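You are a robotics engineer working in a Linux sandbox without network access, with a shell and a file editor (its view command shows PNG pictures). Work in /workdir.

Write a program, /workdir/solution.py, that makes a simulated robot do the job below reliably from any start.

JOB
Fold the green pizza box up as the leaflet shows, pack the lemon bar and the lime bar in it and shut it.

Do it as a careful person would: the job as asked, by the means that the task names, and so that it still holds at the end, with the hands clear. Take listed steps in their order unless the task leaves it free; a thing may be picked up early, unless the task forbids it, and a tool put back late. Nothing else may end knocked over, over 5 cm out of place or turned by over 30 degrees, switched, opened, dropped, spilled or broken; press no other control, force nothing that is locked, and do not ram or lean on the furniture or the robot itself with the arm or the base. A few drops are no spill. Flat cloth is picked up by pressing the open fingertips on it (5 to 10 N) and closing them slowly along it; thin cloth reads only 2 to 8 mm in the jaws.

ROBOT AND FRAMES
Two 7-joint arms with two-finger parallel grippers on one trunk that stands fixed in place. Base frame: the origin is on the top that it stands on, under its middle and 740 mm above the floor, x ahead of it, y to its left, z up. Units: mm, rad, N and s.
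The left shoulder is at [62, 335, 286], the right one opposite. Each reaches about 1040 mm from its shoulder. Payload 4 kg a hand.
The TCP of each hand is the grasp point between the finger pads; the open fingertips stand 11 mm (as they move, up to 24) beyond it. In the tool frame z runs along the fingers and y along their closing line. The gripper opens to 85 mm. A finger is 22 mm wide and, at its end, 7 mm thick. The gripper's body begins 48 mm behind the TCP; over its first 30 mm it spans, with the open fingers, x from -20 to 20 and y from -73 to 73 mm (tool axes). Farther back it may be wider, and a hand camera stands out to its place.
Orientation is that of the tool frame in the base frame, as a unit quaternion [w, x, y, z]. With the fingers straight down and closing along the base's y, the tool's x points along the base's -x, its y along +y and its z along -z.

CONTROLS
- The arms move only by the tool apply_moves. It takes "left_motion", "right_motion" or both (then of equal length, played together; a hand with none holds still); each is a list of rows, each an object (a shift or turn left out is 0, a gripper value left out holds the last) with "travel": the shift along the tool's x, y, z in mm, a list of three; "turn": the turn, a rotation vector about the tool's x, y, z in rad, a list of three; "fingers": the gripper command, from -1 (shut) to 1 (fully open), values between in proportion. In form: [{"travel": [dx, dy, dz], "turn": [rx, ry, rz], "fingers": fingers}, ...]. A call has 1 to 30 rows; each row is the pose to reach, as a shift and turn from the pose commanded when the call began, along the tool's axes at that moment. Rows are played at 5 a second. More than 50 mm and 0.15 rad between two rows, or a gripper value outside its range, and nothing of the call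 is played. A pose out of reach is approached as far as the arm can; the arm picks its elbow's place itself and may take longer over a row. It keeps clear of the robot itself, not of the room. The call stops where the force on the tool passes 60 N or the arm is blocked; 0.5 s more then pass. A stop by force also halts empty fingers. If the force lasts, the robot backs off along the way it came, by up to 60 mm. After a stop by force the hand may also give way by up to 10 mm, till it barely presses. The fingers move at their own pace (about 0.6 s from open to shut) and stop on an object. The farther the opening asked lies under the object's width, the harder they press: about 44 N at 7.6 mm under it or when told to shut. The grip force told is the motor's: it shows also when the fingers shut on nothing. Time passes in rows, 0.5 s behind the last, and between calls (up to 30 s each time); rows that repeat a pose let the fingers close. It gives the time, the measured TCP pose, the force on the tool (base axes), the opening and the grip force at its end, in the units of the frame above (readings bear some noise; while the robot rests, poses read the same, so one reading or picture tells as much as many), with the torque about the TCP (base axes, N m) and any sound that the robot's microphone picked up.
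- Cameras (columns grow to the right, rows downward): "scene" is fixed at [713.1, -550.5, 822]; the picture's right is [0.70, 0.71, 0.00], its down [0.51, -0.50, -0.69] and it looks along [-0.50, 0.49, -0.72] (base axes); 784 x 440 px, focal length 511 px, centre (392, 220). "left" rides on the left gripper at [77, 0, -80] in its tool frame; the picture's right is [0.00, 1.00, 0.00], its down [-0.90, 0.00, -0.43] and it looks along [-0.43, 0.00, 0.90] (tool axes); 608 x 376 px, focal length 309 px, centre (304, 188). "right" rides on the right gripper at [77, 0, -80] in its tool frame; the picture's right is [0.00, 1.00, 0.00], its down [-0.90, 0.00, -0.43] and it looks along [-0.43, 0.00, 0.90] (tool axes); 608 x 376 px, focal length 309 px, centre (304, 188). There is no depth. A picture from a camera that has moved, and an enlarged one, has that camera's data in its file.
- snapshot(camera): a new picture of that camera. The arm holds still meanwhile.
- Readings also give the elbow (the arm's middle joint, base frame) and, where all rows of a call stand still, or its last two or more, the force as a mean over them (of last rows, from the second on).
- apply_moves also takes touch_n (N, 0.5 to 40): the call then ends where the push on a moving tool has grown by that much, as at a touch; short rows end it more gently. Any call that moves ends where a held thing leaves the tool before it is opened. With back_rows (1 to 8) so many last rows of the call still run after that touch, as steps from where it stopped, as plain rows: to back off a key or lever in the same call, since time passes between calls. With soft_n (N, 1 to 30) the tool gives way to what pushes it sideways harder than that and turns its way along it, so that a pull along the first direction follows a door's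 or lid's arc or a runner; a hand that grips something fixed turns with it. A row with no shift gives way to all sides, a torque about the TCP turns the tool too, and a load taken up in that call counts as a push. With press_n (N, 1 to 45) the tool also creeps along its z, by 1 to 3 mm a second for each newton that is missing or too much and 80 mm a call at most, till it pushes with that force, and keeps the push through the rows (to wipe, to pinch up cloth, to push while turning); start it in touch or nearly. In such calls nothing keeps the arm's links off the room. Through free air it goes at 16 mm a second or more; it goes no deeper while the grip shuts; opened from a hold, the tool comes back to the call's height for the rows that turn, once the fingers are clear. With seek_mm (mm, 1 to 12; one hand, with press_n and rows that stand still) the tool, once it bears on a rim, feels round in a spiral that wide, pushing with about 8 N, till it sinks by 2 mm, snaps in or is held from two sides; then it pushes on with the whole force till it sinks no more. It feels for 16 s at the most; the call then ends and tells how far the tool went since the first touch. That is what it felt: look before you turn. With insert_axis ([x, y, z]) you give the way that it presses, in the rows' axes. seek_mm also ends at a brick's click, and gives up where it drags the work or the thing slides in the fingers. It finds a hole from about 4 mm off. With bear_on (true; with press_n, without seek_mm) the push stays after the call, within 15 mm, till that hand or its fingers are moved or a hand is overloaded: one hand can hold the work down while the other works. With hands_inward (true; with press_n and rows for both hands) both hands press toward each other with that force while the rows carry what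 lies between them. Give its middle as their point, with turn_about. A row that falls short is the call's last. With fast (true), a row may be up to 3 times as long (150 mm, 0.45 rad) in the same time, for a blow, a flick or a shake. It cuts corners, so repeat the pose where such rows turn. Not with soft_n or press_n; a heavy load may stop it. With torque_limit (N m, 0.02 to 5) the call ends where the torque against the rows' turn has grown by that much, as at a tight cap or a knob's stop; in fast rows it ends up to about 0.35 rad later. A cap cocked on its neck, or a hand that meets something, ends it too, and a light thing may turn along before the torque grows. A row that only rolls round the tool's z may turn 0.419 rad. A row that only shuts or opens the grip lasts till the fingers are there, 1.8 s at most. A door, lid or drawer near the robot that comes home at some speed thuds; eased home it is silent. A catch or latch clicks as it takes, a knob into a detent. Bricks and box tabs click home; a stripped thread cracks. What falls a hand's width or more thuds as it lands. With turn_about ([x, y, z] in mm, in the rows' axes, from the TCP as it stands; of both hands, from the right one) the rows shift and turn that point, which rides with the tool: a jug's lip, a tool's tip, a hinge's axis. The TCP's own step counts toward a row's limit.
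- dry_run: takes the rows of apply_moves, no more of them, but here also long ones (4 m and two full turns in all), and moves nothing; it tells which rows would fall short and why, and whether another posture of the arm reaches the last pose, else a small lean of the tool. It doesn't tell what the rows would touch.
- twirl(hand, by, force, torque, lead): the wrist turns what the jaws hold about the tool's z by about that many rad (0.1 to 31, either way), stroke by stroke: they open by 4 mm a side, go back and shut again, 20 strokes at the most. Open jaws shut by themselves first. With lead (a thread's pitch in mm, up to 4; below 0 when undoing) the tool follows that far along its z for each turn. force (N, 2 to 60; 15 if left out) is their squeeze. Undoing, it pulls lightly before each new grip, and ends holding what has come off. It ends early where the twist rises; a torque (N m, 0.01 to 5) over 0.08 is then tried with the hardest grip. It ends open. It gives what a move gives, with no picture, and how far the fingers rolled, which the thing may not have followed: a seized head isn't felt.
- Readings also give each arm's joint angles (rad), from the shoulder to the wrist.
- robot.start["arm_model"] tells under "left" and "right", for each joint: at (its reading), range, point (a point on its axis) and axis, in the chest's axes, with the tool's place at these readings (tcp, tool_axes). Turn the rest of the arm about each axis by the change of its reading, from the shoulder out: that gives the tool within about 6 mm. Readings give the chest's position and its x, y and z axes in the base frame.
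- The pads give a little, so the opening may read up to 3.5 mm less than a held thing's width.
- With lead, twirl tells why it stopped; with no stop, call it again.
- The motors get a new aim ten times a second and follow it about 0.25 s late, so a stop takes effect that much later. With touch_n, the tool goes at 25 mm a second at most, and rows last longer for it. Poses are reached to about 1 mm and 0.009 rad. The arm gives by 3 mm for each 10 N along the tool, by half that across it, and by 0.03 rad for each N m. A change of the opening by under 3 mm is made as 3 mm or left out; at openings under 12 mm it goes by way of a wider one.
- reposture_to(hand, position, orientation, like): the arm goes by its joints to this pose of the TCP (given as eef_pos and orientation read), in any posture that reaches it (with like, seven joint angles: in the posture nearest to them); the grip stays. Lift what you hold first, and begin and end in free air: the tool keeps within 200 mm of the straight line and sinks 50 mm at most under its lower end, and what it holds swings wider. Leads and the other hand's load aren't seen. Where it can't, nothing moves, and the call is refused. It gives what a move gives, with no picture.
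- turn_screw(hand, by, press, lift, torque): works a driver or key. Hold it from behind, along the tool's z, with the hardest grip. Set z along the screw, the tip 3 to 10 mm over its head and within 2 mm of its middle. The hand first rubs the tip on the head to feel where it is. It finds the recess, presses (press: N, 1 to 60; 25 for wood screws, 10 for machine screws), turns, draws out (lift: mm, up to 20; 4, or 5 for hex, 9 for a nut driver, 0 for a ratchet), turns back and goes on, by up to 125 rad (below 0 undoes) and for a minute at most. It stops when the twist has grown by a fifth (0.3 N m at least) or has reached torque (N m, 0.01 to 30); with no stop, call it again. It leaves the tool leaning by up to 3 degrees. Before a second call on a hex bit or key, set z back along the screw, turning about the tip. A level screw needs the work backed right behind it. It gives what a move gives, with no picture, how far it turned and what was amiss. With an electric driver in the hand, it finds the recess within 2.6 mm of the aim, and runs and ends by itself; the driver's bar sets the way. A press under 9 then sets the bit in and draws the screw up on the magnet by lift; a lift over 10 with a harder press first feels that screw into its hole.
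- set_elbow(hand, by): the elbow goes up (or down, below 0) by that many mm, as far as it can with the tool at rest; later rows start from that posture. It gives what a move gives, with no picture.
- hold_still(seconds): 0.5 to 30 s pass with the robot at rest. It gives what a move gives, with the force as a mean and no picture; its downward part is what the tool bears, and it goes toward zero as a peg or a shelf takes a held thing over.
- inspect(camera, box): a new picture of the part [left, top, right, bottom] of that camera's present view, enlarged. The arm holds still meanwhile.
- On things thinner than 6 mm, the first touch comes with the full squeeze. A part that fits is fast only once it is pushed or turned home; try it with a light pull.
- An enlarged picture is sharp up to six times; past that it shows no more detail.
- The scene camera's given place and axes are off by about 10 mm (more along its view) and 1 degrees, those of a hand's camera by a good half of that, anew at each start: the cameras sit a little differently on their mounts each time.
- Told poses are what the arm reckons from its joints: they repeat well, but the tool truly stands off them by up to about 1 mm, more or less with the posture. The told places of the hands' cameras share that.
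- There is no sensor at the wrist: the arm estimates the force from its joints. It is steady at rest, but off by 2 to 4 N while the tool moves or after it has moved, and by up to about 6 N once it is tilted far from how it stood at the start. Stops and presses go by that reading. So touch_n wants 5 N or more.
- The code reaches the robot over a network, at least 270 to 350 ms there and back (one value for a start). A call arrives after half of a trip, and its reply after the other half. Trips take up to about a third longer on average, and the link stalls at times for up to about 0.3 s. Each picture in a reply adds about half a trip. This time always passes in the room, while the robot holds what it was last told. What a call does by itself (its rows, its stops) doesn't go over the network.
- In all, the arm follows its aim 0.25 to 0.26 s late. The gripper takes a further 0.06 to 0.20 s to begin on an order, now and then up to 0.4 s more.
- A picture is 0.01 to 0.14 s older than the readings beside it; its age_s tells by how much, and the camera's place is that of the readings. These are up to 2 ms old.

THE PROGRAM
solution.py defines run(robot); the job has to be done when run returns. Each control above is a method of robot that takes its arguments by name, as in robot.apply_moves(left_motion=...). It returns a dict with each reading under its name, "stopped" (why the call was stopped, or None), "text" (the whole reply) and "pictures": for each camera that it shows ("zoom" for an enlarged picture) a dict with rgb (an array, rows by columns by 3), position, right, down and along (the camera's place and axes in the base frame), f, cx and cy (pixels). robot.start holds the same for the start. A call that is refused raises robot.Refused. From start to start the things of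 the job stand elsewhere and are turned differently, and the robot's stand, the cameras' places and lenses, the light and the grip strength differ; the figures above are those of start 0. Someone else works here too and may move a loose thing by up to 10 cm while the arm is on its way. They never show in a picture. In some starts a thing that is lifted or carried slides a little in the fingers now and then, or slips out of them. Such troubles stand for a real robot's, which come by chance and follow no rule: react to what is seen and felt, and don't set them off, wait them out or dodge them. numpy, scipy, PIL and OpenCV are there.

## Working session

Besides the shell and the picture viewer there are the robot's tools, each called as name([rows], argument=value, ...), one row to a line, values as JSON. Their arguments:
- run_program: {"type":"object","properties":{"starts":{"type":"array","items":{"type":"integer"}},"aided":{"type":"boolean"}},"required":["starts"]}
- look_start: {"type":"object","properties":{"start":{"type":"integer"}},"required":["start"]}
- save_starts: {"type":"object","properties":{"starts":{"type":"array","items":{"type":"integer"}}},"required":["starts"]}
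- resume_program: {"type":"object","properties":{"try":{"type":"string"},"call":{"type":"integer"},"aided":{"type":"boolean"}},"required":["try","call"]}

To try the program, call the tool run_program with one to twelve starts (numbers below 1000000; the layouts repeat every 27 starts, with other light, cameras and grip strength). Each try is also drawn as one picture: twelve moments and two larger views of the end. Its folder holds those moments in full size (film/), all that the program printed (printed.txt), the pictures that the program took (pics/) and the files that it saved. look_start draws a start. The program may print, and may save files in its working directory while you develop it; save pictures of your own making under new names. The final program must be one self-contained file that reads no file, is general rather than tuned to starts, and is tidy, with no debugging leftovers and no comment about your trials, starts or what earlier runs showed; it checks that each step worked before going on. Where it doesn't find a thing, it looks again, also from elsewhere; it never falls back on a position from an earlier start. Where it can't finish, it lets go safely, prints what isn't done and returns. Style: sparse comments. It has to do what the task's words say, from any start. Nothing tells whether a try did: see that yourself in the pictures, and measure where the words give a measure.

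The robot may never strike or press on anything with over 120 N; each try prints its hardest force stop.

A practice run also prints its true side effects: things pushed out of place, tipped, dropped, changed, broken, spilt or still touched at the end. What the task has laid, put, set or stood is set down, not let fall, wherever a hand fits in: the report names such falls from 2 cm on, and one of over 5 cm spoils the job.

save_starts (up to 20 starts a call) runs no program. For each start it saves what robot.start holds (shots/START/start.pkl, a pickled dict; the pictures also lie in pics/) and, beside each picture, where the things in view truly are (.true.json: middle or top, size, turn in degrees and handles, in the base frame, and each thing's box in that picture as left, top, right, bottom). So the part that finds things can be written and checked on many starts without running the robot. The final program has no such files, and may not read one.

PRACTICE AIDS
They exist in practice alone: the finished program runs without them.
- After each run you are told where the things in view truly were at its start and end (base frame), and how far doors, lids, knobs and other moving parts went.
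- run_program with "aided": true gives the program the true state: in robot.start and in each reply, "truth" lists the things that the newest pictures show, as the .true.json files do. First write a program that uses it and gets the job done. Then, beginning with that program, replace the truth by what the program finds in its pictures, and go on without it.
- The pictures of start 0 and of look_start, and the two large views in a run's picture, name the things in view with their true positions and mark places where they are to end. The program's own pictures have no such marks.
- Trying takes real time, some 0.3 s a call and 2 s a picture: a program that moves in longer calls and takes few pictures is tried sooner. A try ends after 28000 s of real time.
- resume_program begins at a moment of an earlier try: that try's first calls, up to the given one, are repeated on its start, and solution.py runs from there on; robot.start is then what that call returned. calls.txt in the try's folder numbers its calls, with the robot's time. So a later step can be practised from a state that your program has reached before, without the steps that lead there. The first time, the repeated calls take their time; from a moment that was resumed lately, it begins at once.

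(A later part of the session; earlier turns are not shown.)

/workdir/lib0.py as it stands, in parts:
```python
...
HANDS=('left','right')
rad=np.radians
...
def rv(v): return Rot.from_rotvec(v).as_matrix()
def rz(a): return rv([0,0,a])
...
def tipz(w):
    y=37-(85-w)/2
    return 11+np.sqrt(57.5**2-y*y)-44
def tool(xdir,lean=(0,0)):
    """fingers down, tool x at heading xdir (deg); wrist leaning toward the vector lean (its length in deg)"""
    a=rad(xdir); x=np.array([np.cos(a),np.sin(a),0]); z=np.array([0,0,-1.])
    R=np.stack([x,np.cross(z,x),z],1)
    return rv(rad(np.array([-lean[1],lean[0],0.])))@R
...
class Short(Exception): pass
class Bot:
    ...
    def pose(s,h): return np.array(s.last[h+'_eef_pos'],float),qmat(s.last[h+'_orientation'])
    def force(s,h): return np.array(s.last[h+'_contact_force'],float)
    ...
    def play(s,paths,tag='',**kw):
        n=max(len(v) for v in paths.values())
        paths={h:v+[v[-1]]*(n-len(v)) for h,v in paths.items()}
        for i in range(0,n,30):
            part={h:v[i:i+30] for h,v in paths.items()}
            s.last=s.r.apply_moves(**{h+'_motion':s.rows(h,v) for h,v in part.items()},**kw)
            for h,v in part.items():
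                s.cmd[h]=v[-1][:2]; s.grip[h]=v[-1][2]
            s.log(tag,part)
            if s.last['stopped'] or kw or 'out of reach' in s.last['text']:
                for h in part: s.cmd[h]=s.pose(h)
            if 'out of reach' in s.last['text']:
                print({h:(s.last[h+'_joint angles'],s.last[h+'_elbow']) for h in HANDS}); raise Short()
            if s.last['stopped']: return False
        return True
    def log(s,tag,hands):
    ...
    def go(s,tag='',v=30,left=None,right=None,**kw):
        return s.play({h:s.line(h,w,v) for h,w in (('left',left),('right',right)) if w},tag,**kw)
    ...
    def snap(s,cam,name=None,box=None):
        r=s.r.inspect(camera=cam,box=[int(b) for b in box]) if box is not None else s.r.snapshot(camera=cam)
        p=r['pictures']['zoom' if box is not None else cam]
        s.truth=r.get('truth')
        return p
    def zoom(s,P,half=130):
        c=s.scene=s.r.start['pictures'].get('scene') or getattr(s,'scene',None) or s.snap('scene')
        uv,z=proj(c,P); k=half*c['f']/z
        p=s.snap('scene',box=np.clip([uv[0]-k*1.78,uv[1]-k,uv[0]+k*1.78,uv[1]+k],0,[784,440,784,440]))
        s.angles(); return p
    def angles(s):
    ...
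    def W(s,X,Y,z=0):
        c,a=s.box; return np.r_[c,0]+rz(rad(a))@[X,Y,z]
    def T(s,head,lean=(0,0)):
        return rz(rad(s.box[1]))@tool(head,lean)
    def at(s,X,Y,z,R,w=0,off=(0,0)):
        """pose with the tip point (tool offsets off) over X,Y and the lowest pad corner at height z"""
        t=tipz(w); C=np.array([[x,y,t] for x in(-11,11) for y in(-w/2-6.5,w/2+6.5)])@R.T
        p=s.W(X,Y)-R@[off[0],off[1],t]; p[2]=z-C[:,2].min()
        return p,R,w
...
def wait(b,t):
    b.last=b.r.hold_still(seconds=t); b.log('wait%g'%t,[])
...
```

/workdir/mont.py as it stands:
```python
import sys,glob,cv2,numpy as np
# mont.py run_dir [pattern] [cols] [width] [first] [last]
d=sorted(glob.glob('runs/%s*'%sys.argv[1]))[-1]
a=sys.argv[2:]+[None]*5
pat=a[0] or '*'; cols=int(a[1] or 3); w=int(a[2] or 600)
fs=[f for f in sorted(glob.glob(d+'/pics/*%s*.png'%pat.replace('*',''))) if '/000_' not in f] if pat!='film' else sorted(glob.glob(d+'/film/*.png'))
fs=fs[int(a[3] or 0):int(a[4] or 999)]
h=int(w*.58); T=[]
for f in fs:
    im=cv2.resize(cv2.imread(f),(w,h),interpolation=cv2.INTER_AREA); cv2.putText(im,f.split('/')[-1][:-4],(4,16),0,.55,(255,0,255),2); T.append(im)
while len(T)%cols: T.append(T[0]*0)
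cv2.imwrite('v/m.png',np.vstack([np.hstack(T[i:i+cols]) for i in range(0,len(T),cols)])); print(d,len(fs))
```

```bash
cd /workdir; tail -1 runs/023*/calls.txt
cat >> lib0.py <<'E'
def straddle(b,u,z,lam,w,side=0,X=0):
    R=rz(rad(b.box[1]))@rv([rad(lam),0,0])@tool(180,(side,0))
    return b.W(X,-81.5-u,z+11*abs(np.sin(rad(side))))-R@[0,-w/2,tipz(w)],R,w
E
cat > e14.py <<'E'
def run(robot):
    b=Bot(robot); b.snap('scene'); b.angles(); b.box=b.tbox
    H=b.T(90,(-10,0)); F=b.T(90)
    P=lambda u,z:b.at(0,-81.5-u,z,F,0,(11,0))
    b.go('to',left=[P(85,55),P(85,1)])
    b.go('push',v=8,left=[P(56,1)])
    b.go('raise',v=8,left=[P(53,9),P(49,18),P(41,27)])
    b.zoom(b.W(0,-60,30))
    b.go('raise',v=8,left=[P(30,33),P(15,37),P(0,38)]); wait(b,4)
    b.zoom(b.W(0,-60,30))
    b.go('back',v=15,left=[P(30,38),P(70,45)])
    b.zoom(b.W(0,-60,30))
    S=lambda u,z,lam,w:straddle(b,u,z,lam,w,-16)
    b.go('turn',left=[S(85,80,0,50),S(80,43,36,50)])
    b.go('in',v=10,left=[S(40,42,36,50)])
    b.go('in',v=10,left=[S(1.5,38,36,50)])
    b.zoom(b.W(0,-60,30))
    b.go('roll',v=6,left=[S(1.5,36,20,47)])
    b.go('roll',v=6,left=[S(1.5,30,0,44)])
    b.zoom(b.W(0,-60,30))
    b.go('roll',v=3,left=[S(1.5,20,0,30)])
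    b.go('roll',v=3,left=[S(1.5,17,0,20),S(1.5,17,0,13)])
    b.go('roll',v=3,left=[S(1.5,17,0,6),(None,),(None,)])
    b.zoom(b.W(0,-60,30))
    b.go('open',v=10,left=[S(12,17,0,35),(None,),S(12,80,0,35)])
    b.zoom(b.W(0,-60,30))
E
cat lib0.py e14.py > solution.py
```

```text
99 274.6 s inspect
```

resume_program(try="023_start26", call=99, aided=true)

```text
start 26: the program ran to its end; ended at 313 s after 24 calls; force stops 0; side effects: gift is still touched; gift inner is still touched; picture: runs/024_start26/film.png
truly, at the start (base frame, mm): green pizza box middle [203.0, -123.0, 2.0], turned 179.0 degrees; lemon bar middle [242.0, 140.0, 10.0], turned -119.0 degrees; green pizza box inside top [203.0, -125.0, 3.0], turned 179.0 degrees; lime bar middle [19.0, 144.0, 10.0], turned 160.0 degrees; green pizza box left back ear middle [303.0, -231.0, 2.0], turned to 0.0 degrees (shut 90.0, open 0.0); green pizza box left lid wing middle [291.0, -337.0, 2.0], turned to 0.0 degrees (shut 90.0, open 0.0); green pizza box left front ear middle [307.0, -17.0, 2.0], turned to -0.0 degrees (shut 90.0, open 0.0); green pizza box left side middle [305.0, -125.0, 2.0], turned to -0.0 degrees (shut 90.0, open 0.0); green pizza box lid middle [200.0, -332.0, 2.0], turned to 0.0 degrees (shut 90.0, open 0.0); green pizza box back wall middle [201.0, -230.0, 2.0], turned to -0.0 degrees (shut 90.0, open 0.0); green pizza box inner wall middle [206.0, 42.0, 2.0], turned to 0.0 degrees (shut 90.0, open 0.0); green pizza box lid flap middle [198.0, -429.0, 2.0], turned to 0.0 degrees (shut 90.0, open 0.0); green pizza box wall top middle [205.0, 13.0, 2.0], turned to -0.0 degrees (shut 90.0, open 0.0); green pizza box front wall middle [205.0, -16.0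, 2.0], turned to -0.0 degrees (shut 90.0, open 0.0); green pizza box right lid wing middle [108.0, -334.0, 2.0], turned to 0.0 degrees (shut 90.0, open 0.0); green pizza box right back ear middle [99.0, -228.0, 2.0], turned to 0.0 degrees (shut 90.0, open 0.0)
truly, at the end (base frame, mm): green pizza box middle [205.0, -135.0, 2.0], turned -179.0 degrees; lemon bar middle [242.0, 140.0, 10.0], turned -119.0 degrees; green pizza box inside top [205.0, -136.0, 3.0], turned -179.0 degrees; lime bar middle [19.0, 144.0, 10.0], turned 160.0 degrees; green pizza box inner wall middle [204.0, -65.0, 61.0], turned to 89.4 degrees (shut 90.0, open 0.0); green pizza box wall top middle [204.0, -41.0, 55.0], turned to 7.4 degrees (shut 90.0, open 0.0); green pizza box front wall middle [204.0, -47.0, 27.0], turned to 76.5 degrees (shut 90.0, open 0.0); green pizza box left back ear middle [260.0, -215.0, 32.0], turned to 84.1 degrees (shut 90.0, open 0.0); green pizza box back wall middle [206.0, -242.0, 2.0], turned to 0.0 degrees (shut 90.0, open 0.0); green pizza box left front ear middle [257.0, -54.0, 32.0], turned to 86.1 degrees (shut 90.0, open 0.0); green pizza box right back ear middle [152.0, -216.0, 32.0], turned to 85.2 degrees (shut 90.0, open 0.0); green pizza box right front ear middle [151.0, -55.0, 33.0], turned to 86.7 degrees (shut 90.0, open 0.0); green pizza box left side middle [287.0, -134.0, 27.0], turned to 78.6 degrees (shut 90.0, open 0.0); green pizza box right side middle [123.0, -136.0, 27.0], turned to 77.8 degrees (shut 90.0, open 0.0); green pizza box lid middle [207.0, -344.0, 2.0], turned to -0.0 degrees (shut 90.0, open 0.0); green pizza box left lid wing middle [299.0, -346.0, 2.0], turned to 0.0 degrees (shut 90.0, open 0.0)
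truly, parts that move: green pizza box left back ear turns from 90 (shut) to 0 (open) degrees: 0 at the start, 0 to 84.4 on the way, 84.1 at the end; green pizza box left lid wing turns from 90 (shut) to 0 (open) degrees: 0 at the start, 0 to 0 on the way, 0 at the end; green pizza box left front ear turns from 90 (shut) to 0 (open) degrees: -0 at the start, -0 to 104.9 on the way, 86.1 at the end; green pizza box left side turns from 90 (shut) to 0 (open) degrees: -0 at the start, -0 to 79.7 on the way, 78.6 at the end; green pizza box lid turns from 90 (shut) to 0 (open) degrees: 0 at the start, -0.4 to 0 on the way, -0 at the end; green pizza box back wall turns from 90 (shut) to 0 (open) degrees: -0 at the start, -0 to 0.4 on the way, 0 at the end; green pizza box inner wall turns from 90 (shut) to 0 (open) degrees: 0 at the start, 0 to 128.5 on the way, 89.4 at the end; green pizza box lid flap turns from 90 (shut) to 0 (open) degrees: 0 at the start, 0 to 0 on the way, 0 at the end
0 F[ 1.  -2.2  0.1] |R F[-1.  -2.4 40.2]
[278] push |L [203.6  26.6  25. ] e[-0.4  3.1 -0.2] a0.006 w0.0 F[2.3 5.9 0. ] |R F[-1.  -2.6 40.4]
      T: IW=83 WT=6 FW=7
[280] raise |L [203.6  15.6  51.3] e[-0.4  7.1  0.1] a0.016 w0.0 F[ 1.7 11.9  3.8] |R F[-0.9 -2.8 40.6]
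      T: IW=78 FW=34
      T: FW=35
[283] raise |L [203.6 -30.8  61.8] e[-0.4  1.7 -0.4] a0.007 w0.0 F[ 0.7  3.4 -0.4] |R F[-0.8 -3.  40.4]
      T: WT=4 FW=91 IW=67 LFE=97 RFE=102 RS=71
[288] wait4 |L F[ 0.8  3.1 -0.6] |R F[-0.9 -3.1 40.6]
[290] back |L [203.7  37.2  68.9] e[-0.3 -0.3 -0.3] a0.003 w0.0 F[ 0.1 -0.2 -0.4] |R F[-0.9 -3.1 40.4]
      T: FW=51 LFE=85 RFE=85
[295] turn |L [208.9  28.3  76.8] e[-0.9  0.1 -0.3] a0.002 w50.5 F[ 0.4 -1.   0.8] |R F[-1.1 -2.9 40.4]
[297] in |L [208.8 -11.8  76. ] e[-1.   0.  -0.1] a0.001 w50.5 F[ 1.3 -0.3  1. ] |R F[-1.  -2.7 40.7]
      T: WT=6 IW=79 FW=65
[299] in |L [208.6 -49.8  72.1] e[-1.2  0.5 -0. ] a0.002 w50.5 F[ 0.3  1.8 -0.2] |R F[-1.  -2.7 40.6]
      T: WT=4 IW=74 FW=91 LFE=100 RFE=106 LS=75 RS=72
[301] roll |L [210.5 -59.6  77.2] e[ 0.5 -2.6 10.6] a0.046 w46.8 F[1.9 0.5 2.4] |R F[-1.7  0.3  5.6] STOP stopped in row 2 (left hand): the held thing left the tool; the commanded pose is now the measured one
      T: pizza box=[205, -130, 2]y180 IW=75 WT=7 FW=92 LFE=103 RFE=109 LS=76 RS=74
[303] roll |L [209.2 -74.4  77. ] e[ -0.9 -10.4  22.7] a0.065 w55.5 F[-4.1 -6.5 44.7] |R F[-1.5 -4.8  3.6]
      T: pizza box=[205, -130, 1]y180 IW=81 WT=5 FW=94 LFE=105 RFE=112 LS=77 RS=76
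      T: IW=82 WT=4 FW=93 LFE=104 RFE=111
[306] roll |L [209.8 -55.7  48.3] e[-0.7  1.3  2.5] a0.006 w44.0 F[ 0.3 -1.1  2.3] |R F[-1.8 -0.7  2.7] STOP stopped in row 4 (left hand): the held thing left the tool; the commanded pose is now the measured one
      T: pizza box=[205, -129, 2]y180 WT=6 IW=90 FW=86 LFE=94 RFE=102 LS=79 RS=79 L=0
[308] roll |L [209.7 -53.   48.1] e[-1.1 -4.5  4.5] a0.015 w43.5 F[-1.8 -5.8  7.8] |R F[-2.1 -0.9  2.2]
      T: IW=93 FW=84 LFE=90 RFE=98
[309] roll |L [210.2 -49.4  48.1] e[-0.5 -4.4  4.6] a0.012 w43.2 F[-0.6 -7.1  8.6] |R F[-1.2 -0.2  2.2]
      T: pizza box=[206, -127, 2]y180 WT=7 IW=94 FW=81 LFE=88 RFE=95 LS=80 RS=80
      T: IW=95
[312] open |L [211.5 -49.1  77.6] e[  1.1  -0.1 -27.8] a0.007 w38.5 F[ 0.8 -0.9  2. ] |R F[-2.  -0.8  1.1] STOP stopped in row 6 (left hand): the held thing left the tool; the commanded pose is now the measured one
      T: pizza box=[205, -135, 2]y-179 IW=89 FW=76 LFE=86 RFE=86 LS=79 RS=78
      T: RFE=87
```

```bash
cd /workdir; python3 mont.py 024 zoom 3 600; cat runs/024*/calls.txt | tail -24 | tr '\n' ';'
```

```text
runs/024_start26 8
100 275.0 s snapshot;101 276.6 s apply_moves;102 278.1 s apply_moves;103 280.1 s apply_moves;104 280.4 s snapshot;105 280.8 s inspect;106 283.0 s apply_moves;107 287.7 s hold_still;108 288.0 s inspect;109 290.0 s apply_moves;110 290.2 s inspect;111 294.9 s apply_moves;112 296.7 s apply_moves;113 298.9 s apply_moves;114 299.2 s inspect;115 301.3 s apply_moves;116 302.9 s apply_moves;117 303.2 s inspect;118 305.7 s apply_moves;119 307.5 s apply_moves;120 309.1 s apply_moves;121 309.4 s inspect;122 312.0 s apply_moves;123 312.3 s inspect;
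```

View /workdir/v/m.png

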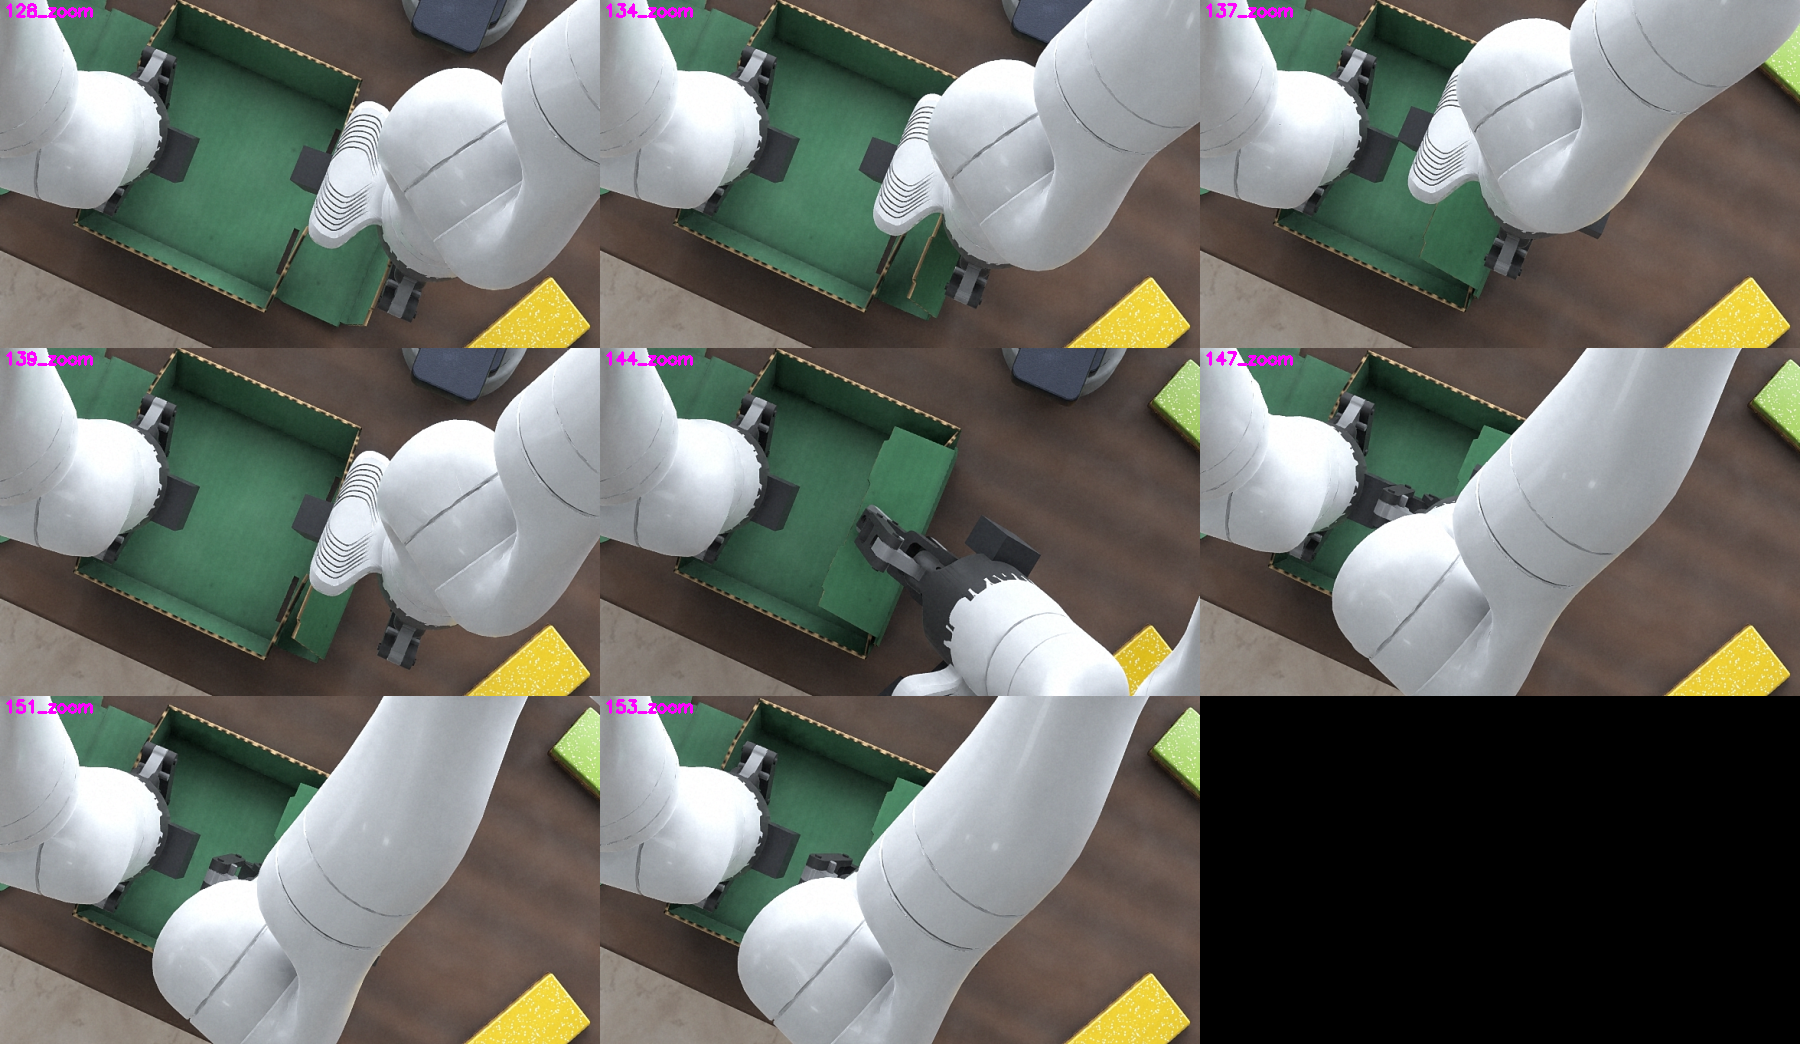

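```bash
cd /workdir
python3 - <<'E'
s=open('lib0.py').read()
s=s.replace("""            if s.last['stopped'] or kw or 'out of reach' in s.last['text']:
                for h in part: s.cmd[h]=s.pose(h)""","""            if s.last['stopped'] or kw or 'out of reach' in s.last['text']:
                for h in (HANDS if s.last['stopped'] else part): s.cmd[h]=s.pose(h)""")
s+='''def insist(b,tag,v,h,way,o,depth=8):
    for _ in range(3):
        if b.go(tag,v=v,**{h:way}): return
        b.go('repress',v=5,**{o:[(b.cmd[o][0]-[0,0,depth],)]}); way=way[-1:]
'''
open('lib0.py','w').write(s)
E
cat > e15.py <<'E'
def run(robot):
    b=Bot(robot); b.snap('scene'); b.angles(); b.box=b.tbox
    S=lambda u,z,lam,w:straddle(b,u,z,lam,w,-16)
    G=lambda v,*way:insist(b,'roll',v,'left',list(way),'right')
    G(10,S(20,41,40,46),S(4.5,40,40,46))
    G(6,S(4.5,40,28,40))
    G(6,S(4.5,40,18,37))
    G(4,S(4.5,38,8,32))
    G(4,S(4.5,35,0,27))
    b.zoom(b.W(0,-60,30))
    G(4,S(4.5,28,0,21))
    G(4,S(3,22,0,15))
    G(4,S(2,20,0,9),(None,),(None,))
    b.zoom(b.W(0,-60,30))
    G(4,S(0,17,0,4),(None,),(None,))
    G(10,S(12,17,0,32),(None,),(None,))
    G(10,S(12,80,0,32))
    b.zoom(b.W(0,-60,30))
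E
cat lib0.py e15.py > solution.py
```

```text
(no output)
```

resume_program(try="024_start26", call=111, aided=true)

```text
start 26: the program ran to its end; ended at 335 s after 29 calls; force stops 5, the hardest at 68 N; side effects: gift is still touched; picture: runs/025_start26/film.png
truly, at the start (base frame, mm): green pizza box middle [203.0, -123.0, 2.0], turned 179.0 degrees; lemon bar middle [242.0, 140.0, 10.0], turned -119.0 degrees; green pizza box inside top [203.0, -125.0, 3.0], turned 179.0 degrees; lime bar middle [19.0, 144.0, 10.0], turned 160.0 degrees; green pizza box left back ear middle [303.0, -231.0, 2.0], turned to 0.0 degrees (shut 90.0, open 0.0); green pizza box left lid wing middle [291.0, -337.0, 2.0], turned to 0.0 degrees (shut 90.0, open 0.0); green pizza box left front ear middle [307.0, -17.0, 2.0], turned to -0.0 degrees (shut 90.0, open 0.0); green pizza box left side middle [305.0, -125.0, 2.0], turned to -0.0 degrees (shut 90.0, open 0.0); green pizza box lid middle [200.0, -332.0, 2.0], turned to 0.0 degrees (shut 90.0, open 0.0); green pizza box back wall middle [201.0, -230.0, 2.0], turned to -0.0 degrees (shut 90.0, open 0.0); green pizza box inner wall middle [206.0, 42.0, 2.0], turned to 0.0 degrees (shut 90.0, open 0.0); green pizza box lid flap middle [198.0, -429.0, 2.0], turned to 0.0 degrees (shut 90.0, open 0.0); green pizza box wall top middle [205.0, 13.0, 2.0], turned to -0.0 degrees (shut 90.0, open 0.0); green pizza box front wall middle [205.0, -16.0, 2.0], turned to -0.0 degrees (shut 90.0, open 0.0); green pizza box right lid wing middle [108.0, -334.0, 2.0], turned to 0.0 degrees (shut 90.0, open 0.0); green pizza box right back ear middle [99.0, -228.0, 2.0], turned to 0.0 degrees (shut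 90.0, open 0.0)
truly, at the end (base frame, mm): green pizza box middle [205.0, -133.0, 1.0], turned 179.0 degrees; lemon bar middle [242.0, 140.0, 10.0], turned -119.0 degrees; green pizza box inside top [205.0, -135.0, 3.0], turned 179.0 degrees; lime bar middle [19.0, 144.0, 10.0], turned 160.0 degrees; green pizza box inner wall middle [207.0, -40.0, 63.0], turned to 76.2 degrees (shut 90.0, open 0.0); green pizza box left back ear middle [257.0, -215.0, 32.0], turned to 84.1 degrees (shut 90.0, open 0.0); green pizza box back wall middle [203.0, -240.0, 2.0], turned to 0.3 degrees (shut 90.0, open 0.0); green pizza box right back ear middle [149.0, -212.0, 32.0], turned to 85.2 degrees (shut 90.0, open 0.0); green pizza box wall top middle [207.0, -20.0, 46.0], turned to 16.0 degrees (shut 90.0, open 0.0); green pizza box front wall middle [207.0, -36.0, 22.0], turned to 53.6 degrees (shut 90.0, open 0.0); green pizza box left front ear middle [260.0, -53.0, 32.0], turned to 84.5 degrees (shut 90.0, open 0.0); green pizza box right front ear middle [153.0, -51.0, 33.0], turned to 84.0 degrees (shut 90.0, open 0.0); green pizza box left side middle [287.0, -135.0, 27.0], turned to 78.7 degrees (shut 90.0, open 0.0); green pizza box right side middle [123.0, -131.0, 27.0], turned to 77.8 degrees (shut 90.0, open 0.0); green pizza box lid middle [201.0, -342.0, 2.0], turned to -0.3 degrees (shut 90.0, open 0.0); green pizza box left lid wing middle [292.0, -347.0, 2.0], turned to 0.0 degrees (shut 90.0, open 0.0)
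truly, parts that move: green pizza box left back ear turns from 90 (shut) to 0 (open) degrees: 0 at the start, 0 to 84.4 on the way, 84.1 at the end; green pizza box left lid wing turns from 90 (shut) to 0 (open) degrees: 0 at the start, 0 to 0 on the way, 0 at the end; green pizza box left front ear turns from 90 (shut) to 0 (open) degrees: -0 at the start, -0 to 105.5 on the way, 84.5 at the end; green pizza box left side turns from 90 (shut) to 0 (open) degrees: -0 at the start, -0 to 89.7 on the way, 78.7 at the end; green pizza box lid turns from 90 (shut) to 0 (open) degrees: 0 at the start, -0.4 to 0 on the way, -0.3 at the end; green pizza box back wall turns from 90 (shut) to 0 (open) degrees: -0 at the start, -0 to 0.4 on the way, 0.3 at the end; green pizza box inner wall turns from 90 (shut) to 0 (open) degrees: 0 at the start, 0 to 129.4 on the way, 76.2 at the end; green pizza box lid flap turns from 90 (shut) to 0 (open) degrees: 0 at the start, 0 to 0 on the way, 0 at the end
  T: pizza box=[205, -133, 2]y179 IW=91 LS=81 RS=81
[318] repress |L F[2.1 2.1 7.6] |R [ 208.5 -186.9   26.1] e[-0.2  0.1  7.3] a0.003 w0.0 F[-1.2 -1.6 28.7] stops so far: 3, the hardest at 68 N
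      T: pizza box=[205, -133, 1]y179
[321] roll |L [214.2 -55.8  84.7] e[ 3.4 -9.8 38.1] a0.054 w8.8 F[1.4 2.9 7.5] |R F[-0.6 -1.3  5.5] STOP stopped in row 9 (left hand): the force on the tool passed its limit at 65 N (the readings are from after the stop); the commanded stops so far: 4, the hardest at 68 N
      T: pizza box=[205, -133, 2]y179 WT=11 IW=90 RFE=98
[322] repress |L F[1.1 2.5 7.7] |R [ 208.7 -187.4   26.1] e[0.2 0.  7.4] a0.003 w0.0 F[-1.  -1.3 29. ] stops so far: 4, the hardest at 68 N
      T: pizza box=[205, -133, 1]y179
[323] roll |L [214.2 -56.   84.6] e[ 0.  -0.2 -0.1] a0.004 w8.5 F[1.2 2.5 7.7] |R F[-0.9 -1.3 29. ] stops so far: 4, the hardest at 68 N
[326] roll |L [215.1 -56.5  86.4] e[  4.4 -11.   42.9] a0.048 w1.2 F[1.3 0.2 4.9] |R F[-0.8 -0.5  6.4] STOP stopped in row 9 (left hand): the force on the tool passed its limit at 67 N (the readings are from after the stop); the commanded stops so far: 5, the hardest at 68 N
      T: pizza box=[205, -133, 2]y179 IW=91 WT=9 FW=81 LFE=88 RFE=90 LS=79 RS=79 L=0
[327] repress |L F[0.9 1.1 5.8] |R [ 208.7 -187.6   26.2] e[ 0.1 -0.3  7.5] a0.003 w0.0 F[-1.  -0.7 29.6] stops so far: 5, the hardest at 68 N
      T: pizza box=[205, -133, 1]y179 IW=92 FW=79 LFE=87 RFE=88 LS=80 RS=80 L=-0
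[328] roll |L [214.9 -55.8  86.1] e[-0.2  0.7 -0.3] a0.002 w2.5 F[0.8 1.  5.7] |R F[-0.9 -0.7 29.6] stops so far: 5, the hardest at 68 N
[330] roll |L [210.  -52.7  46.1] e[-0.5 -5.2  3.4] a0.018 w41.2 F[ -0.4 -10.6  11.2] |R F[-1.  -0.6 29.6] stops so far: 5, the hardest at 68 N
      T: WT=37 IW=129 FW=91 LFE=90 RFE=90 LS=90 RS=90
[332] roll |L [209.9 -47.1  88.5] e[ -0.6   0.4 -17.2] a0.007 w31.5 F[ 1.  -1.4  0.1] |R F[-1.  -0.6  6.6] STOP stopped in row 6 (left hand): the held thing left the tool; the commanded pose is now the measured one stops so far: 5, the hardest at 68 N
      T: pizza box=[205, -133, 2]y179 IW=87 WT=18 FW=66 LFE=85 RFE=85 LS=80 RS=80
[334] repress |L F[ 0.9 -1.4 -0.1] |R [ 208.7 -186.9   26.1] e[0.2 0.1 7.5] a0.003 w0.0 F[-1.  -1.  29.3] stops so far: 5, the hardest at 68 N
      T: pizza box=[205, -133, 1]y179
[335] roll |L [210.2 -47.1 105.9] e[-0.3  0.4  0.2] a0.004 w31.5 F[ 1.6 -1.  -1.4] |R F[-1.2 -1.2 30. ] stops so far: 5, the hardest at 68 N
      T: IW=76 WT=16 FW=54 RFE=84 LS=79 RS=78
```

```bash
cd /workdir; head -32 runs/025*/printed.txt | cut -c1-260 | grep -v repress
```

```text
      T: pizza box=[204, -125, 1]y180 lemon bar=[242, 140, 10]y-119 lime bar=[19, 144, 10]y160 IW=67 WT=4 LBE=84 RBE=85 FW=51 LFE=85 LS=74 RFE=85 RS=71 L=-0
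[298] roll |L [209.9 -42.9  74.1] e[-0.1  0.3  0.3] a0.007 w46.5 F[ 0.9  0.9 -0.8] |R F[-0.9 -2.8 40.6]
      T: WT=5 IW=73 FW=87 LFE=93 RFE=99
[300] roll |L [210.5 -49.4  77.4] e[ 0.3 -3.   5.8] a0.019 w40.5 F[ 1.3 -0.6  1.6] |R F[-0.6 -0.4  6.5] STOP stopped in row 2 (left hand): the held thing left the tool; the commanded pose is now the measured one
      T: pizza box=[204, -125, 2]y180 IW=74 FW=92 LFE=101 RFE=108 LS=75 RS=73
      T: pizza box=[204, -125, 1]y180
[303] roll |L [210.5 -48.3  75.9] e[ 0.3 -1.9  4.3] a0.013 w42.0 F[ 0.7 -4.3  9.9] |R F[-0.9 -1.2 29.6]
      T: IW=76 FW=91 LFE=100 RFE=107 LS=76
[304] roll |L [210.4 -54.2  78.7] e[ 0.1 -4.4  8.9] a0.027 w39.2 F[ 0.6 -4.6 17. ] |R F[-1.  -1.2 29.3]
      T: WT=6 IW=77 FW=94 LFE=104 RFE=111 LS=77 RS=75
[305] roll |L [211.1 -58.8  82. ] e[ 0.6 -7.1 16.3] a0.045 w36.0 F[-2.4 -6.8 33. ] |R F[-0.9 -0.9 28.9]
      T: IW=78 WT=7 LFE=105 RFE=113 RS=76
[306] roll |L [211.2 -62.2  83.3] e[ 0.6 -9.7 22.3] a0.055 w34.5 F[-5.1 -7.6 44.2] |R F[-0.9 -0.8 28.7]
      T: IW=79 WT=9 LFE=106 RFE=114 LS=78 RS=77
      T: IW=80 FW=93 RS=78
[308] roll |L [211.2 -61.6  81.1] e[  0.5 -12.1  26.7] a0.060 w34.8 F[-6.5 -7.7 54.8] |R F[-0.8 -0.7 28.7]
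      T: IW=83 WT=8 LS=79 RS=79
[310] roll |L [212.3 -60.9  83.5] e[  1.6 -12.9  35. ] a0.072 w25.5 F[ 2.1  3.8 10. ] |R F[-0.7 -0.8  5.4] STOP stopped in row 2 (left hand): the force on the tool passed its limit at 62 N (the readings are from after the stop); the commanded stops so far: 1, 
      T: pizza box=[204, -130, 2]y180 IW=85 FW=92 LFE=99 RFE=103
      T: pizza box=[204, -131, 1]y180 WT=10 IW=83 LFE=100 RFE=104 RS=80
[313] roll |L [213.  -57.1  84.5] e[ 2.3 -9.1 36. ] a0.054 w14.8 F[1.9 1.7 5.8] |R F[-1.2 -1.5  4.9] STOP stopped in row 10 (left hand): the force on the tool passed its limit at 68 N (the readings are from after the stop); the commande stops so far: 2, the ha
      T: pizza box=[204, -131, 2]y179 WT=9 IW=87 LFE=99 RFE=99 LS=80 L=0
      T: pizza box=[204, -131, 1]y179 L=-0
[317] roll |L [213.5 -57.7  83.6] e[ 2.8 -9.7 35.1] a0.049 w14.8 F[2.  2.6 7.6] |R F[-0.6 -1.8  5.2] STOP stopped in row 10 (left hand): the force on the tool passed its limit at 66 N (the readings are from after the stop); the commande stops so far: 3, the ha
      T: pizza box=[205, -133, 2]y179 IW=91 LS=81 RS=81
      T: pizza box=[205, -133, 1]y179
[321] roll |L [214.2 -55.8  84.7] e[ 3.4 -9.8 38.1] a0.054 w8.8 F[1.4 2.9 7.5] |R F[-0.6 -1.3  5.5] STOP stopped in row 9 (left hand): the force on the tool passed its limit at 65 N (the readings are from after the stop); the commanded stops so far: 4, the har
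      T: pizza box=[205, -133, 2]y179 WT=11 IW=90 RFE=98
```

```bash
cd /workdir; cat >> lib0.py <<'E'
def bear(b,h,F=30):
    b.last=b.r.apply_moves(**{h+'_motion':[dict(travel=[0,0,0])]*5},press_n=F,bear_on=True); b.cmd[h]=b.pose(h); b.log('bear',[h])
def insist(b,tag,v,h,way,o):
    for _ in range(3):
        if b.go(tag,v=v,**{h:way}): return
        if b.force(o)[2]<15: bear(b,o)
        way=way[-1:]
        if 'limit' in str(b.last['stopped']): raise Short()
E
cat > e15.py <<'E'
def run(robot):
    b=Bot(robot); b.snap('scene'); b.angles(); b.box=b.tbox
    bear(b,'right')
    S=lambda u,z,lam,w:straddle(b,u,z,lam,w,-16)
    G=lambda v,*way:insist(b,'roll',v,'left',list(way),'right')
    G(10,S(30,41,42,46),S(9.5,40,42,45))
    G(6,S(9.5,40,30,39))
    G(6,S(9.5,40,20,35))
    G(4,S(9.5,39,10,32))
    G(4,S(8,33,0,26))
    b.zoom(b.W(0,-60,30))
    G(4,S(6,26,0,20))
    G(4,S(3,22,0,15))
    G(4,S(2,20,0,9),(None,),(None,))
    b.zoom(b.W(0,-60,30))
    G(4,S(0,17,0,4),(None,),(None,))
    G(10,S(12,17,0,32),(None,),(None,))
    G(10,S(12,80,0,32))
    b.zoom(b.W(0,-60,30))
E
cat lib0.py e15.py > solution.py
```

```text
(no output)
```

resume_program(try="024_start26", call=111, aided=true)

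```text
start 26: the program ran to its end; ended at 329 s after 24 calls; force stops 2, the hardest at 66 N; side effects: gift is still touched; picture: runs/026_start26/film.png
truly, at the start (base frame, mm): green pizza box middle [203.0, -123.0, 2.0], turned 179.0 degrees; lemon bar middle [242.0, 140.0, 10.0], turned -119.0 degrees; green pizza box inside top [203.0, -125.0, 3.0], turned 179.0 degrees; lime bar middle [19.0, 144.0, 10.0], turned 160.0 degrees; green pizza box left back ear middle [303.0, -231.0, 2.0], turned to 0.0 degrees (shut 90.0, open 0.0); green pizza box left lid wing middle [291.0, -337.0, 2.0], turned to 0.0 degrees (shut 90.0, open 0.0); green pizza box left front ear middle [307.0, -17.0, 2.0], turned to -0.0 degrees (shut 90.0, open 0.0); green pizza box left side middle [305.0, -125.0, 2.0], turned to -0.0 degrees (shut 90.0, open 0.0); green pizza box lid middle [200.0, -332.0, 2.0], turned to 0.0 degrees (shut 90.0, open 0.0); green pizza box back wall middle [201.0, -230.0, 2.0], turned to -0.0 degrees (shut 90.0, open 0.0); green pizza box inner wall middle [206.0, 42.0, 2.0], turned to 0.0 degrees (shut 90.0, open 0.0); green pizza box lid flap middle [198.0, -429.0, 2.0], turned to 0.0 degrees (shut 90.0, open 0.0); green pizza box wall top middle [205.0, 13.0, 2.0], turned to -0.0 degrees (shut 90.0, open 0.0); green pizza box front wall middle [205.0, -16.0, 2.0], turned to -0.0 degrees (shut 90.0, open 0.0); green pizza box right lid wing middle [108.0, -334.0, 2.0], turned to 0.0 degrees (shut 90.0, open 0.0); green pizza box right back ear middle [99.0, -228.0, 2.0], turned to 0.0 degrees (shut 90.0, open 0.0)
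truly, at the end (base frame, mm): green pizza box middle [206.0, -132.0, 1.0], turned 179.0 degrees; lemon bar middle [242.0, 140.0, 10.0], turned -119.0 degrees; lime bar middle [19.0, 144.0, 10.0], turned 160.0 degrees; green pizza box inner wall middle [208.0, -35.0, 66.0], turned to 75.0 degrees (shut 90.0, open 0.0); green pizza box left back ear middle [258.0, -214.0, 32.0], turned to 84.1 degrees (shut 90.0, open 0.0); green pizza box back wall middle [204.0, -239.0, 2.0], turned to 0.3 degrees (shut 90.0, open 0.0); green pizza box right back ear middle [150.0, -211.0, 32.0], turned to 85.1 degrees (shut 90.0, open 0.0); green pizza box wall top middle [208.0, -18.0, 46.0], turned to 8.0 degrees (shut 90.0, open 0.0); green pizza box front wall middle [208.0, -35.0, 22.0], turned to 53.4 degrees (shut 90.0, open 0.0); green pizza box left front ear middle [260.0, -52.0, 32.0], turned to 85.2 degrees (shut 90.0, open 0.0); green pizza box right front ear middle [154.0, -50.0, 33.0], turned to 85.2 degrees (shut 90.0, open 0.0); green pizza box left side middle [287.0, -134.0, 27.0], turned to 78.7 degrees (shut 90.0, open 0.0); green pizza box right side middle [124.0, -130.0, 27.0], turned to 77.8 degrees (shut 90.0, open 0.0); green pizza box lid middle [201.0, -341.0, 2.0], turned to -0.3 degrees (shut 90.0, open 0.0); green pizza box left lid wing middle [293.0, -346.0, 2.0], turned to 0.0 degrees (shut 90.0, open 0.0); green pizza box right lid wing middle [110.0, -343.0, 2.0], turned to 0.0 degrees (shut 90.0, open 0.0)
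truly, parts that move: green pizza box left back ear turns from 90 (shut) to 0 (open) degrees: 0 at the start, 0 to 84.4 on the way, 84.1 at the end; green pizza box left lid wing turns from 90 (shut) to 0 (open) degrees: 0 at the start, 0 to 0 on the way, 0 at the end; green pizza box left front ear turns from 90 (shut) to 0 (open) degrees: -0 at the start, -0 to 108.8 on the way, 85.2 at the end; green pizza box left side turns from 90 (shut) to 0 (open) degrees: -0 at the start, -0 to 85.9 on the way, 78.7 at the end; green pizza box lid turns from 90 (shut) to 0 (open) degrees: 0 at the start, -0.4 to 0 on the way, -0.3 at the end; green pizza box back wall turns from 90 (shut) to 0 (open) degrees: -0 at the start, -0 to 0.4 on the way, 0.3 at the end; green pizza box inner wall turns from 90 (shut) to 0 (open) degrees: 0 at the start, 0 to 125.5 on the way, 75 at the end; green pizza box lid flap turns from 90 (shut) to 0 (open) degrees: 0 at the start, 0 to 0 on the way, 0 at the end
.1] e[0. 0. 0.] a0.000 w0.0 F[ 1.5 -3.6 28.5] stops so far: 1, the hardest at 63 N
      T: pizza box=[205, -133, 1]y179 IW=83
[313] roll |L [212.9 -60.   84.5] e[  2.2 -12.   36. ] a0.059 w15.2 F[0.2 2.5 4.6] |R F[-0.2 -1.3  4.8] STOP stopped in row 10 (left hand): the force on the tool passed its limit at 66 N (the readings are from after the stop); the commande stops so far: 2, the hardest at 66 N
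      T: pizza box=[205, -134, 2]y179 IW=87 LFE=98 RFE=98 LS=80 RS=80
[315] bear |L F[ 0.7 -0.7  3.8] |R [ 208.2 -187.    26. ] e[0. 0. 0.] a0.000 w0.0 F[ 0.8 -3.2 29.1] stops so far: 2, the hardest at 66 N
      T: pizza box=[205, -136, 1]y179 WT=10 IW=86
[318] roll |L [212.1 -61.9  72.5] e[  1.4 -13.9  24. ] a0.046 w25.5 F[ -4.3 -12.4  49.5] |R F[ 0.6 -2.9 29.2] stops so far: 2, the hardest at 66 N
      T: WT=15 IW=118 FW=90 LFE=90 RFE=90 LS=84 RS=84
[320] roll |L [208.5 -63.5  55. ] e[ -2.3 -17.5   8.4] a0.040 w42.5 F[ -4.5 -27.6  14.2] |R F[-2.6  7.4 31.3] stops so far: 2, the hardest at 66 N
      T: pizza box=[206, -132, 1]y179 WT=20 IW=119 LS=85 RS=85
[322] roll |L [207.7 -63.5  51.4] e[ -3.  -18.    7.9] a0.038 w44.5 F[-0.1 -4.1  1. ] |R F[-2.6  8.4 31.5] STOP stopped in row 3 (left hand): the held thing left the tool; the commanded pose is now the measured one stops so far: 2, the hardest at 66 N
      T: pizza box=[206, -131, 1]y179 IW=121 WT=19
[323] roll |L [207.7 -63.5  51.5] e[0.  0.  0.1] a0.007 w44.5 F[ 1.4 -4.7  0.8] |R F[-2.6  8.7 31.2] stops so far: 2, the hardest at 66 N
      T: IW=123 WT=17
[325] roll |L [208.  -63.2  51.7] e[ -2.5 -15.7   9. ] a0.032 w43.5 F[ 1.9 -4.7  1.7] |R F[-2.5  8.9 31. ] STOP stopped in row 4 (left hand): the held thing left the tool; the commanded pose is now the measured one stops so far: 2, the hardest at 66 N
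      T: IW=125 WT=18 LS=86 RS=86
[326] roll |L [208.  -63.2  51.7] e[0. 0. 0.] a0.000 w43.5 F[ 1.9 -4.8  1.8] |R F[-2.5  8.7 31.3] stops so far: 2, the hardest at 66 N
      T: IW=126
[327] roll |L [209.  -55.2  74.4] e[ -1.5  -7.7 -31.3] a0.022 w34.8 F[ 1.6 -2.8  2.4] |R F[-1.7  7.6 30.8] STOP stopped in row 3 (left hand): the held thing left the tool; the commanded pose is now the measured one stops so far: 2, the hardest at 66 N
      T: pizza box=[206, -132, 1]y179 WT=10 IW=101 FW=83 LFE=88 RFE=88 LS=83 RS=83
[329] roll |L [210.9 -47.5 105.6] e[ 0.4  0.  -0.1] a0.007 w32.0 F[ 1.4 -2.2 -2.6] |R F[-1.5  7.1 31. ] stops so far: 2, the hardest at 66 N
      T: IW=75 WT=8 FW=53 LFE=85 RFE=85 LS=79 RS=78
```

```bash
cd /workdir; head -22 runs/026*/printed.txt | cut -c1-200; python3 mont.py 026 zoom 2 780 0 2
```

```text
      T: pizza box=[204, -125, 1]y180 lemon bar=[242, 140, 10]y-119 lime bar=[19, 144, 10]y160 IW=67 WT=4 LBE=84 RBE=85 FW=51 LFE=85 LS=74 RFE=85 RS=71 L=-0
[297] bear |L F[ 0.8 -0.4  0.7] |R [ 208.5 -186.7   26. ] e[0. 0. 0.] a0.000 w0.0 F[-2.2 -1.6 31.2]
[300] roll |L [210.2 -36.9  73.3] e[ 0.2 -0.3 -0.5] a0.008 w44.5 F[ 0.   1.6 -1.1] |R F[-2.2 -1.7 31.4]
      T: WT=5 IW=78 FW=80 LFE=87 RFE=94
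[301] roll |L [210.8 -43.1  76.6] e[ 0.5 -3.2  4.9] a0.018 w40.0 F[ 0.6 -0.2  9.6] |R F[-2.2 -1.6 31.3]
      T: FW=87 LFE=97 RFE=103 RS=72
[302] roll |L [211.  -48.6  79.9] e[ 0.6 -5.8  9.9] a0.030 w37.2 F[-1.2 -6.2 17.1] |R F[-2.2 -1.5 31.5]
      T: IW=79 FW=90 LFE=101 RFE=108 LS=75 RS=73
[304] roll |L [211.  -55.9  81.1] e[  0.5 -10.1  14. ] a0.047 w35.5 F[  0.5 -11.7  23.2] |R F[-2.2 -1.2 31.2]
      T: IW=81 FW=93 LFE=106 RFE=115 LS=77 RS=76
[306] roll |L [211.1 -61.3  82.6] e[  0.5 -12.8  23.5] a0.061 w33.2 F[-4.4 -9.2 44.1] |R F[-2.1 -1.2 31.1]
      T: WT=8 FW=94 LFE=109 RFE=118 LS=78 RS=78
      T: IW=82 LS=79
[308] roll |L [211.1 -60.9  81.1] e[  0.4 -13.4  28.7] a0.059 w33.2 F[-5.9 -7.7 54.7] |R F[-2.2 -0.9 30.9]
      T: IW=83 RS=79
[309] roll |L [212.3 -60.9  84.9] e[  1.6 -12.9  36.4] a0.067 w19.2 F[ 0.2  4.6 11.1] |R F[-0.3 -0.7  3.9] STOP stopped in row 1 (left hand): the force on the tool passed its limit at 63 N (the readin
      T: pizza box=[205, -133, 2]y179 WT=9 IW=84 FW=92 LFE=99 RFE=102
[311] bear |L F[0.4 3.6 7.9] |R [ 208.6 -186.5   26.1] e[0. 0. 0.] a0.000 w0.0 F[ 1.5 -3.6 28.5] stops so far: 1, the hardest at 63 N
      T: pizza box=[205, -133, 1]y179 IW=83
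[313] roll |L [212.9 -60.   84.5] e[  2.2 -12.   36. ] a0.059 w15.2 F[0.2 2.5 4.6] |R F[-0.2 -1.3  4.8] STOP stopped in row 10 (left hand): the force on the tool passed its limit at 66 N (the readings
      T: pizza box=[205, -134, 2]y179 IW=87 LFE=98 RFE=98 LS=80 RS=80
[315] bear |L F[ 0.7 -0.7  3.8] |R [ 208.2 -187.    26. ] e[0. 0. 0.] a0.000 w0.0 F[ 0.8 -3.2 29.1] stops so far: 2, the hardest at 66 N
runs/026_start26 2
```

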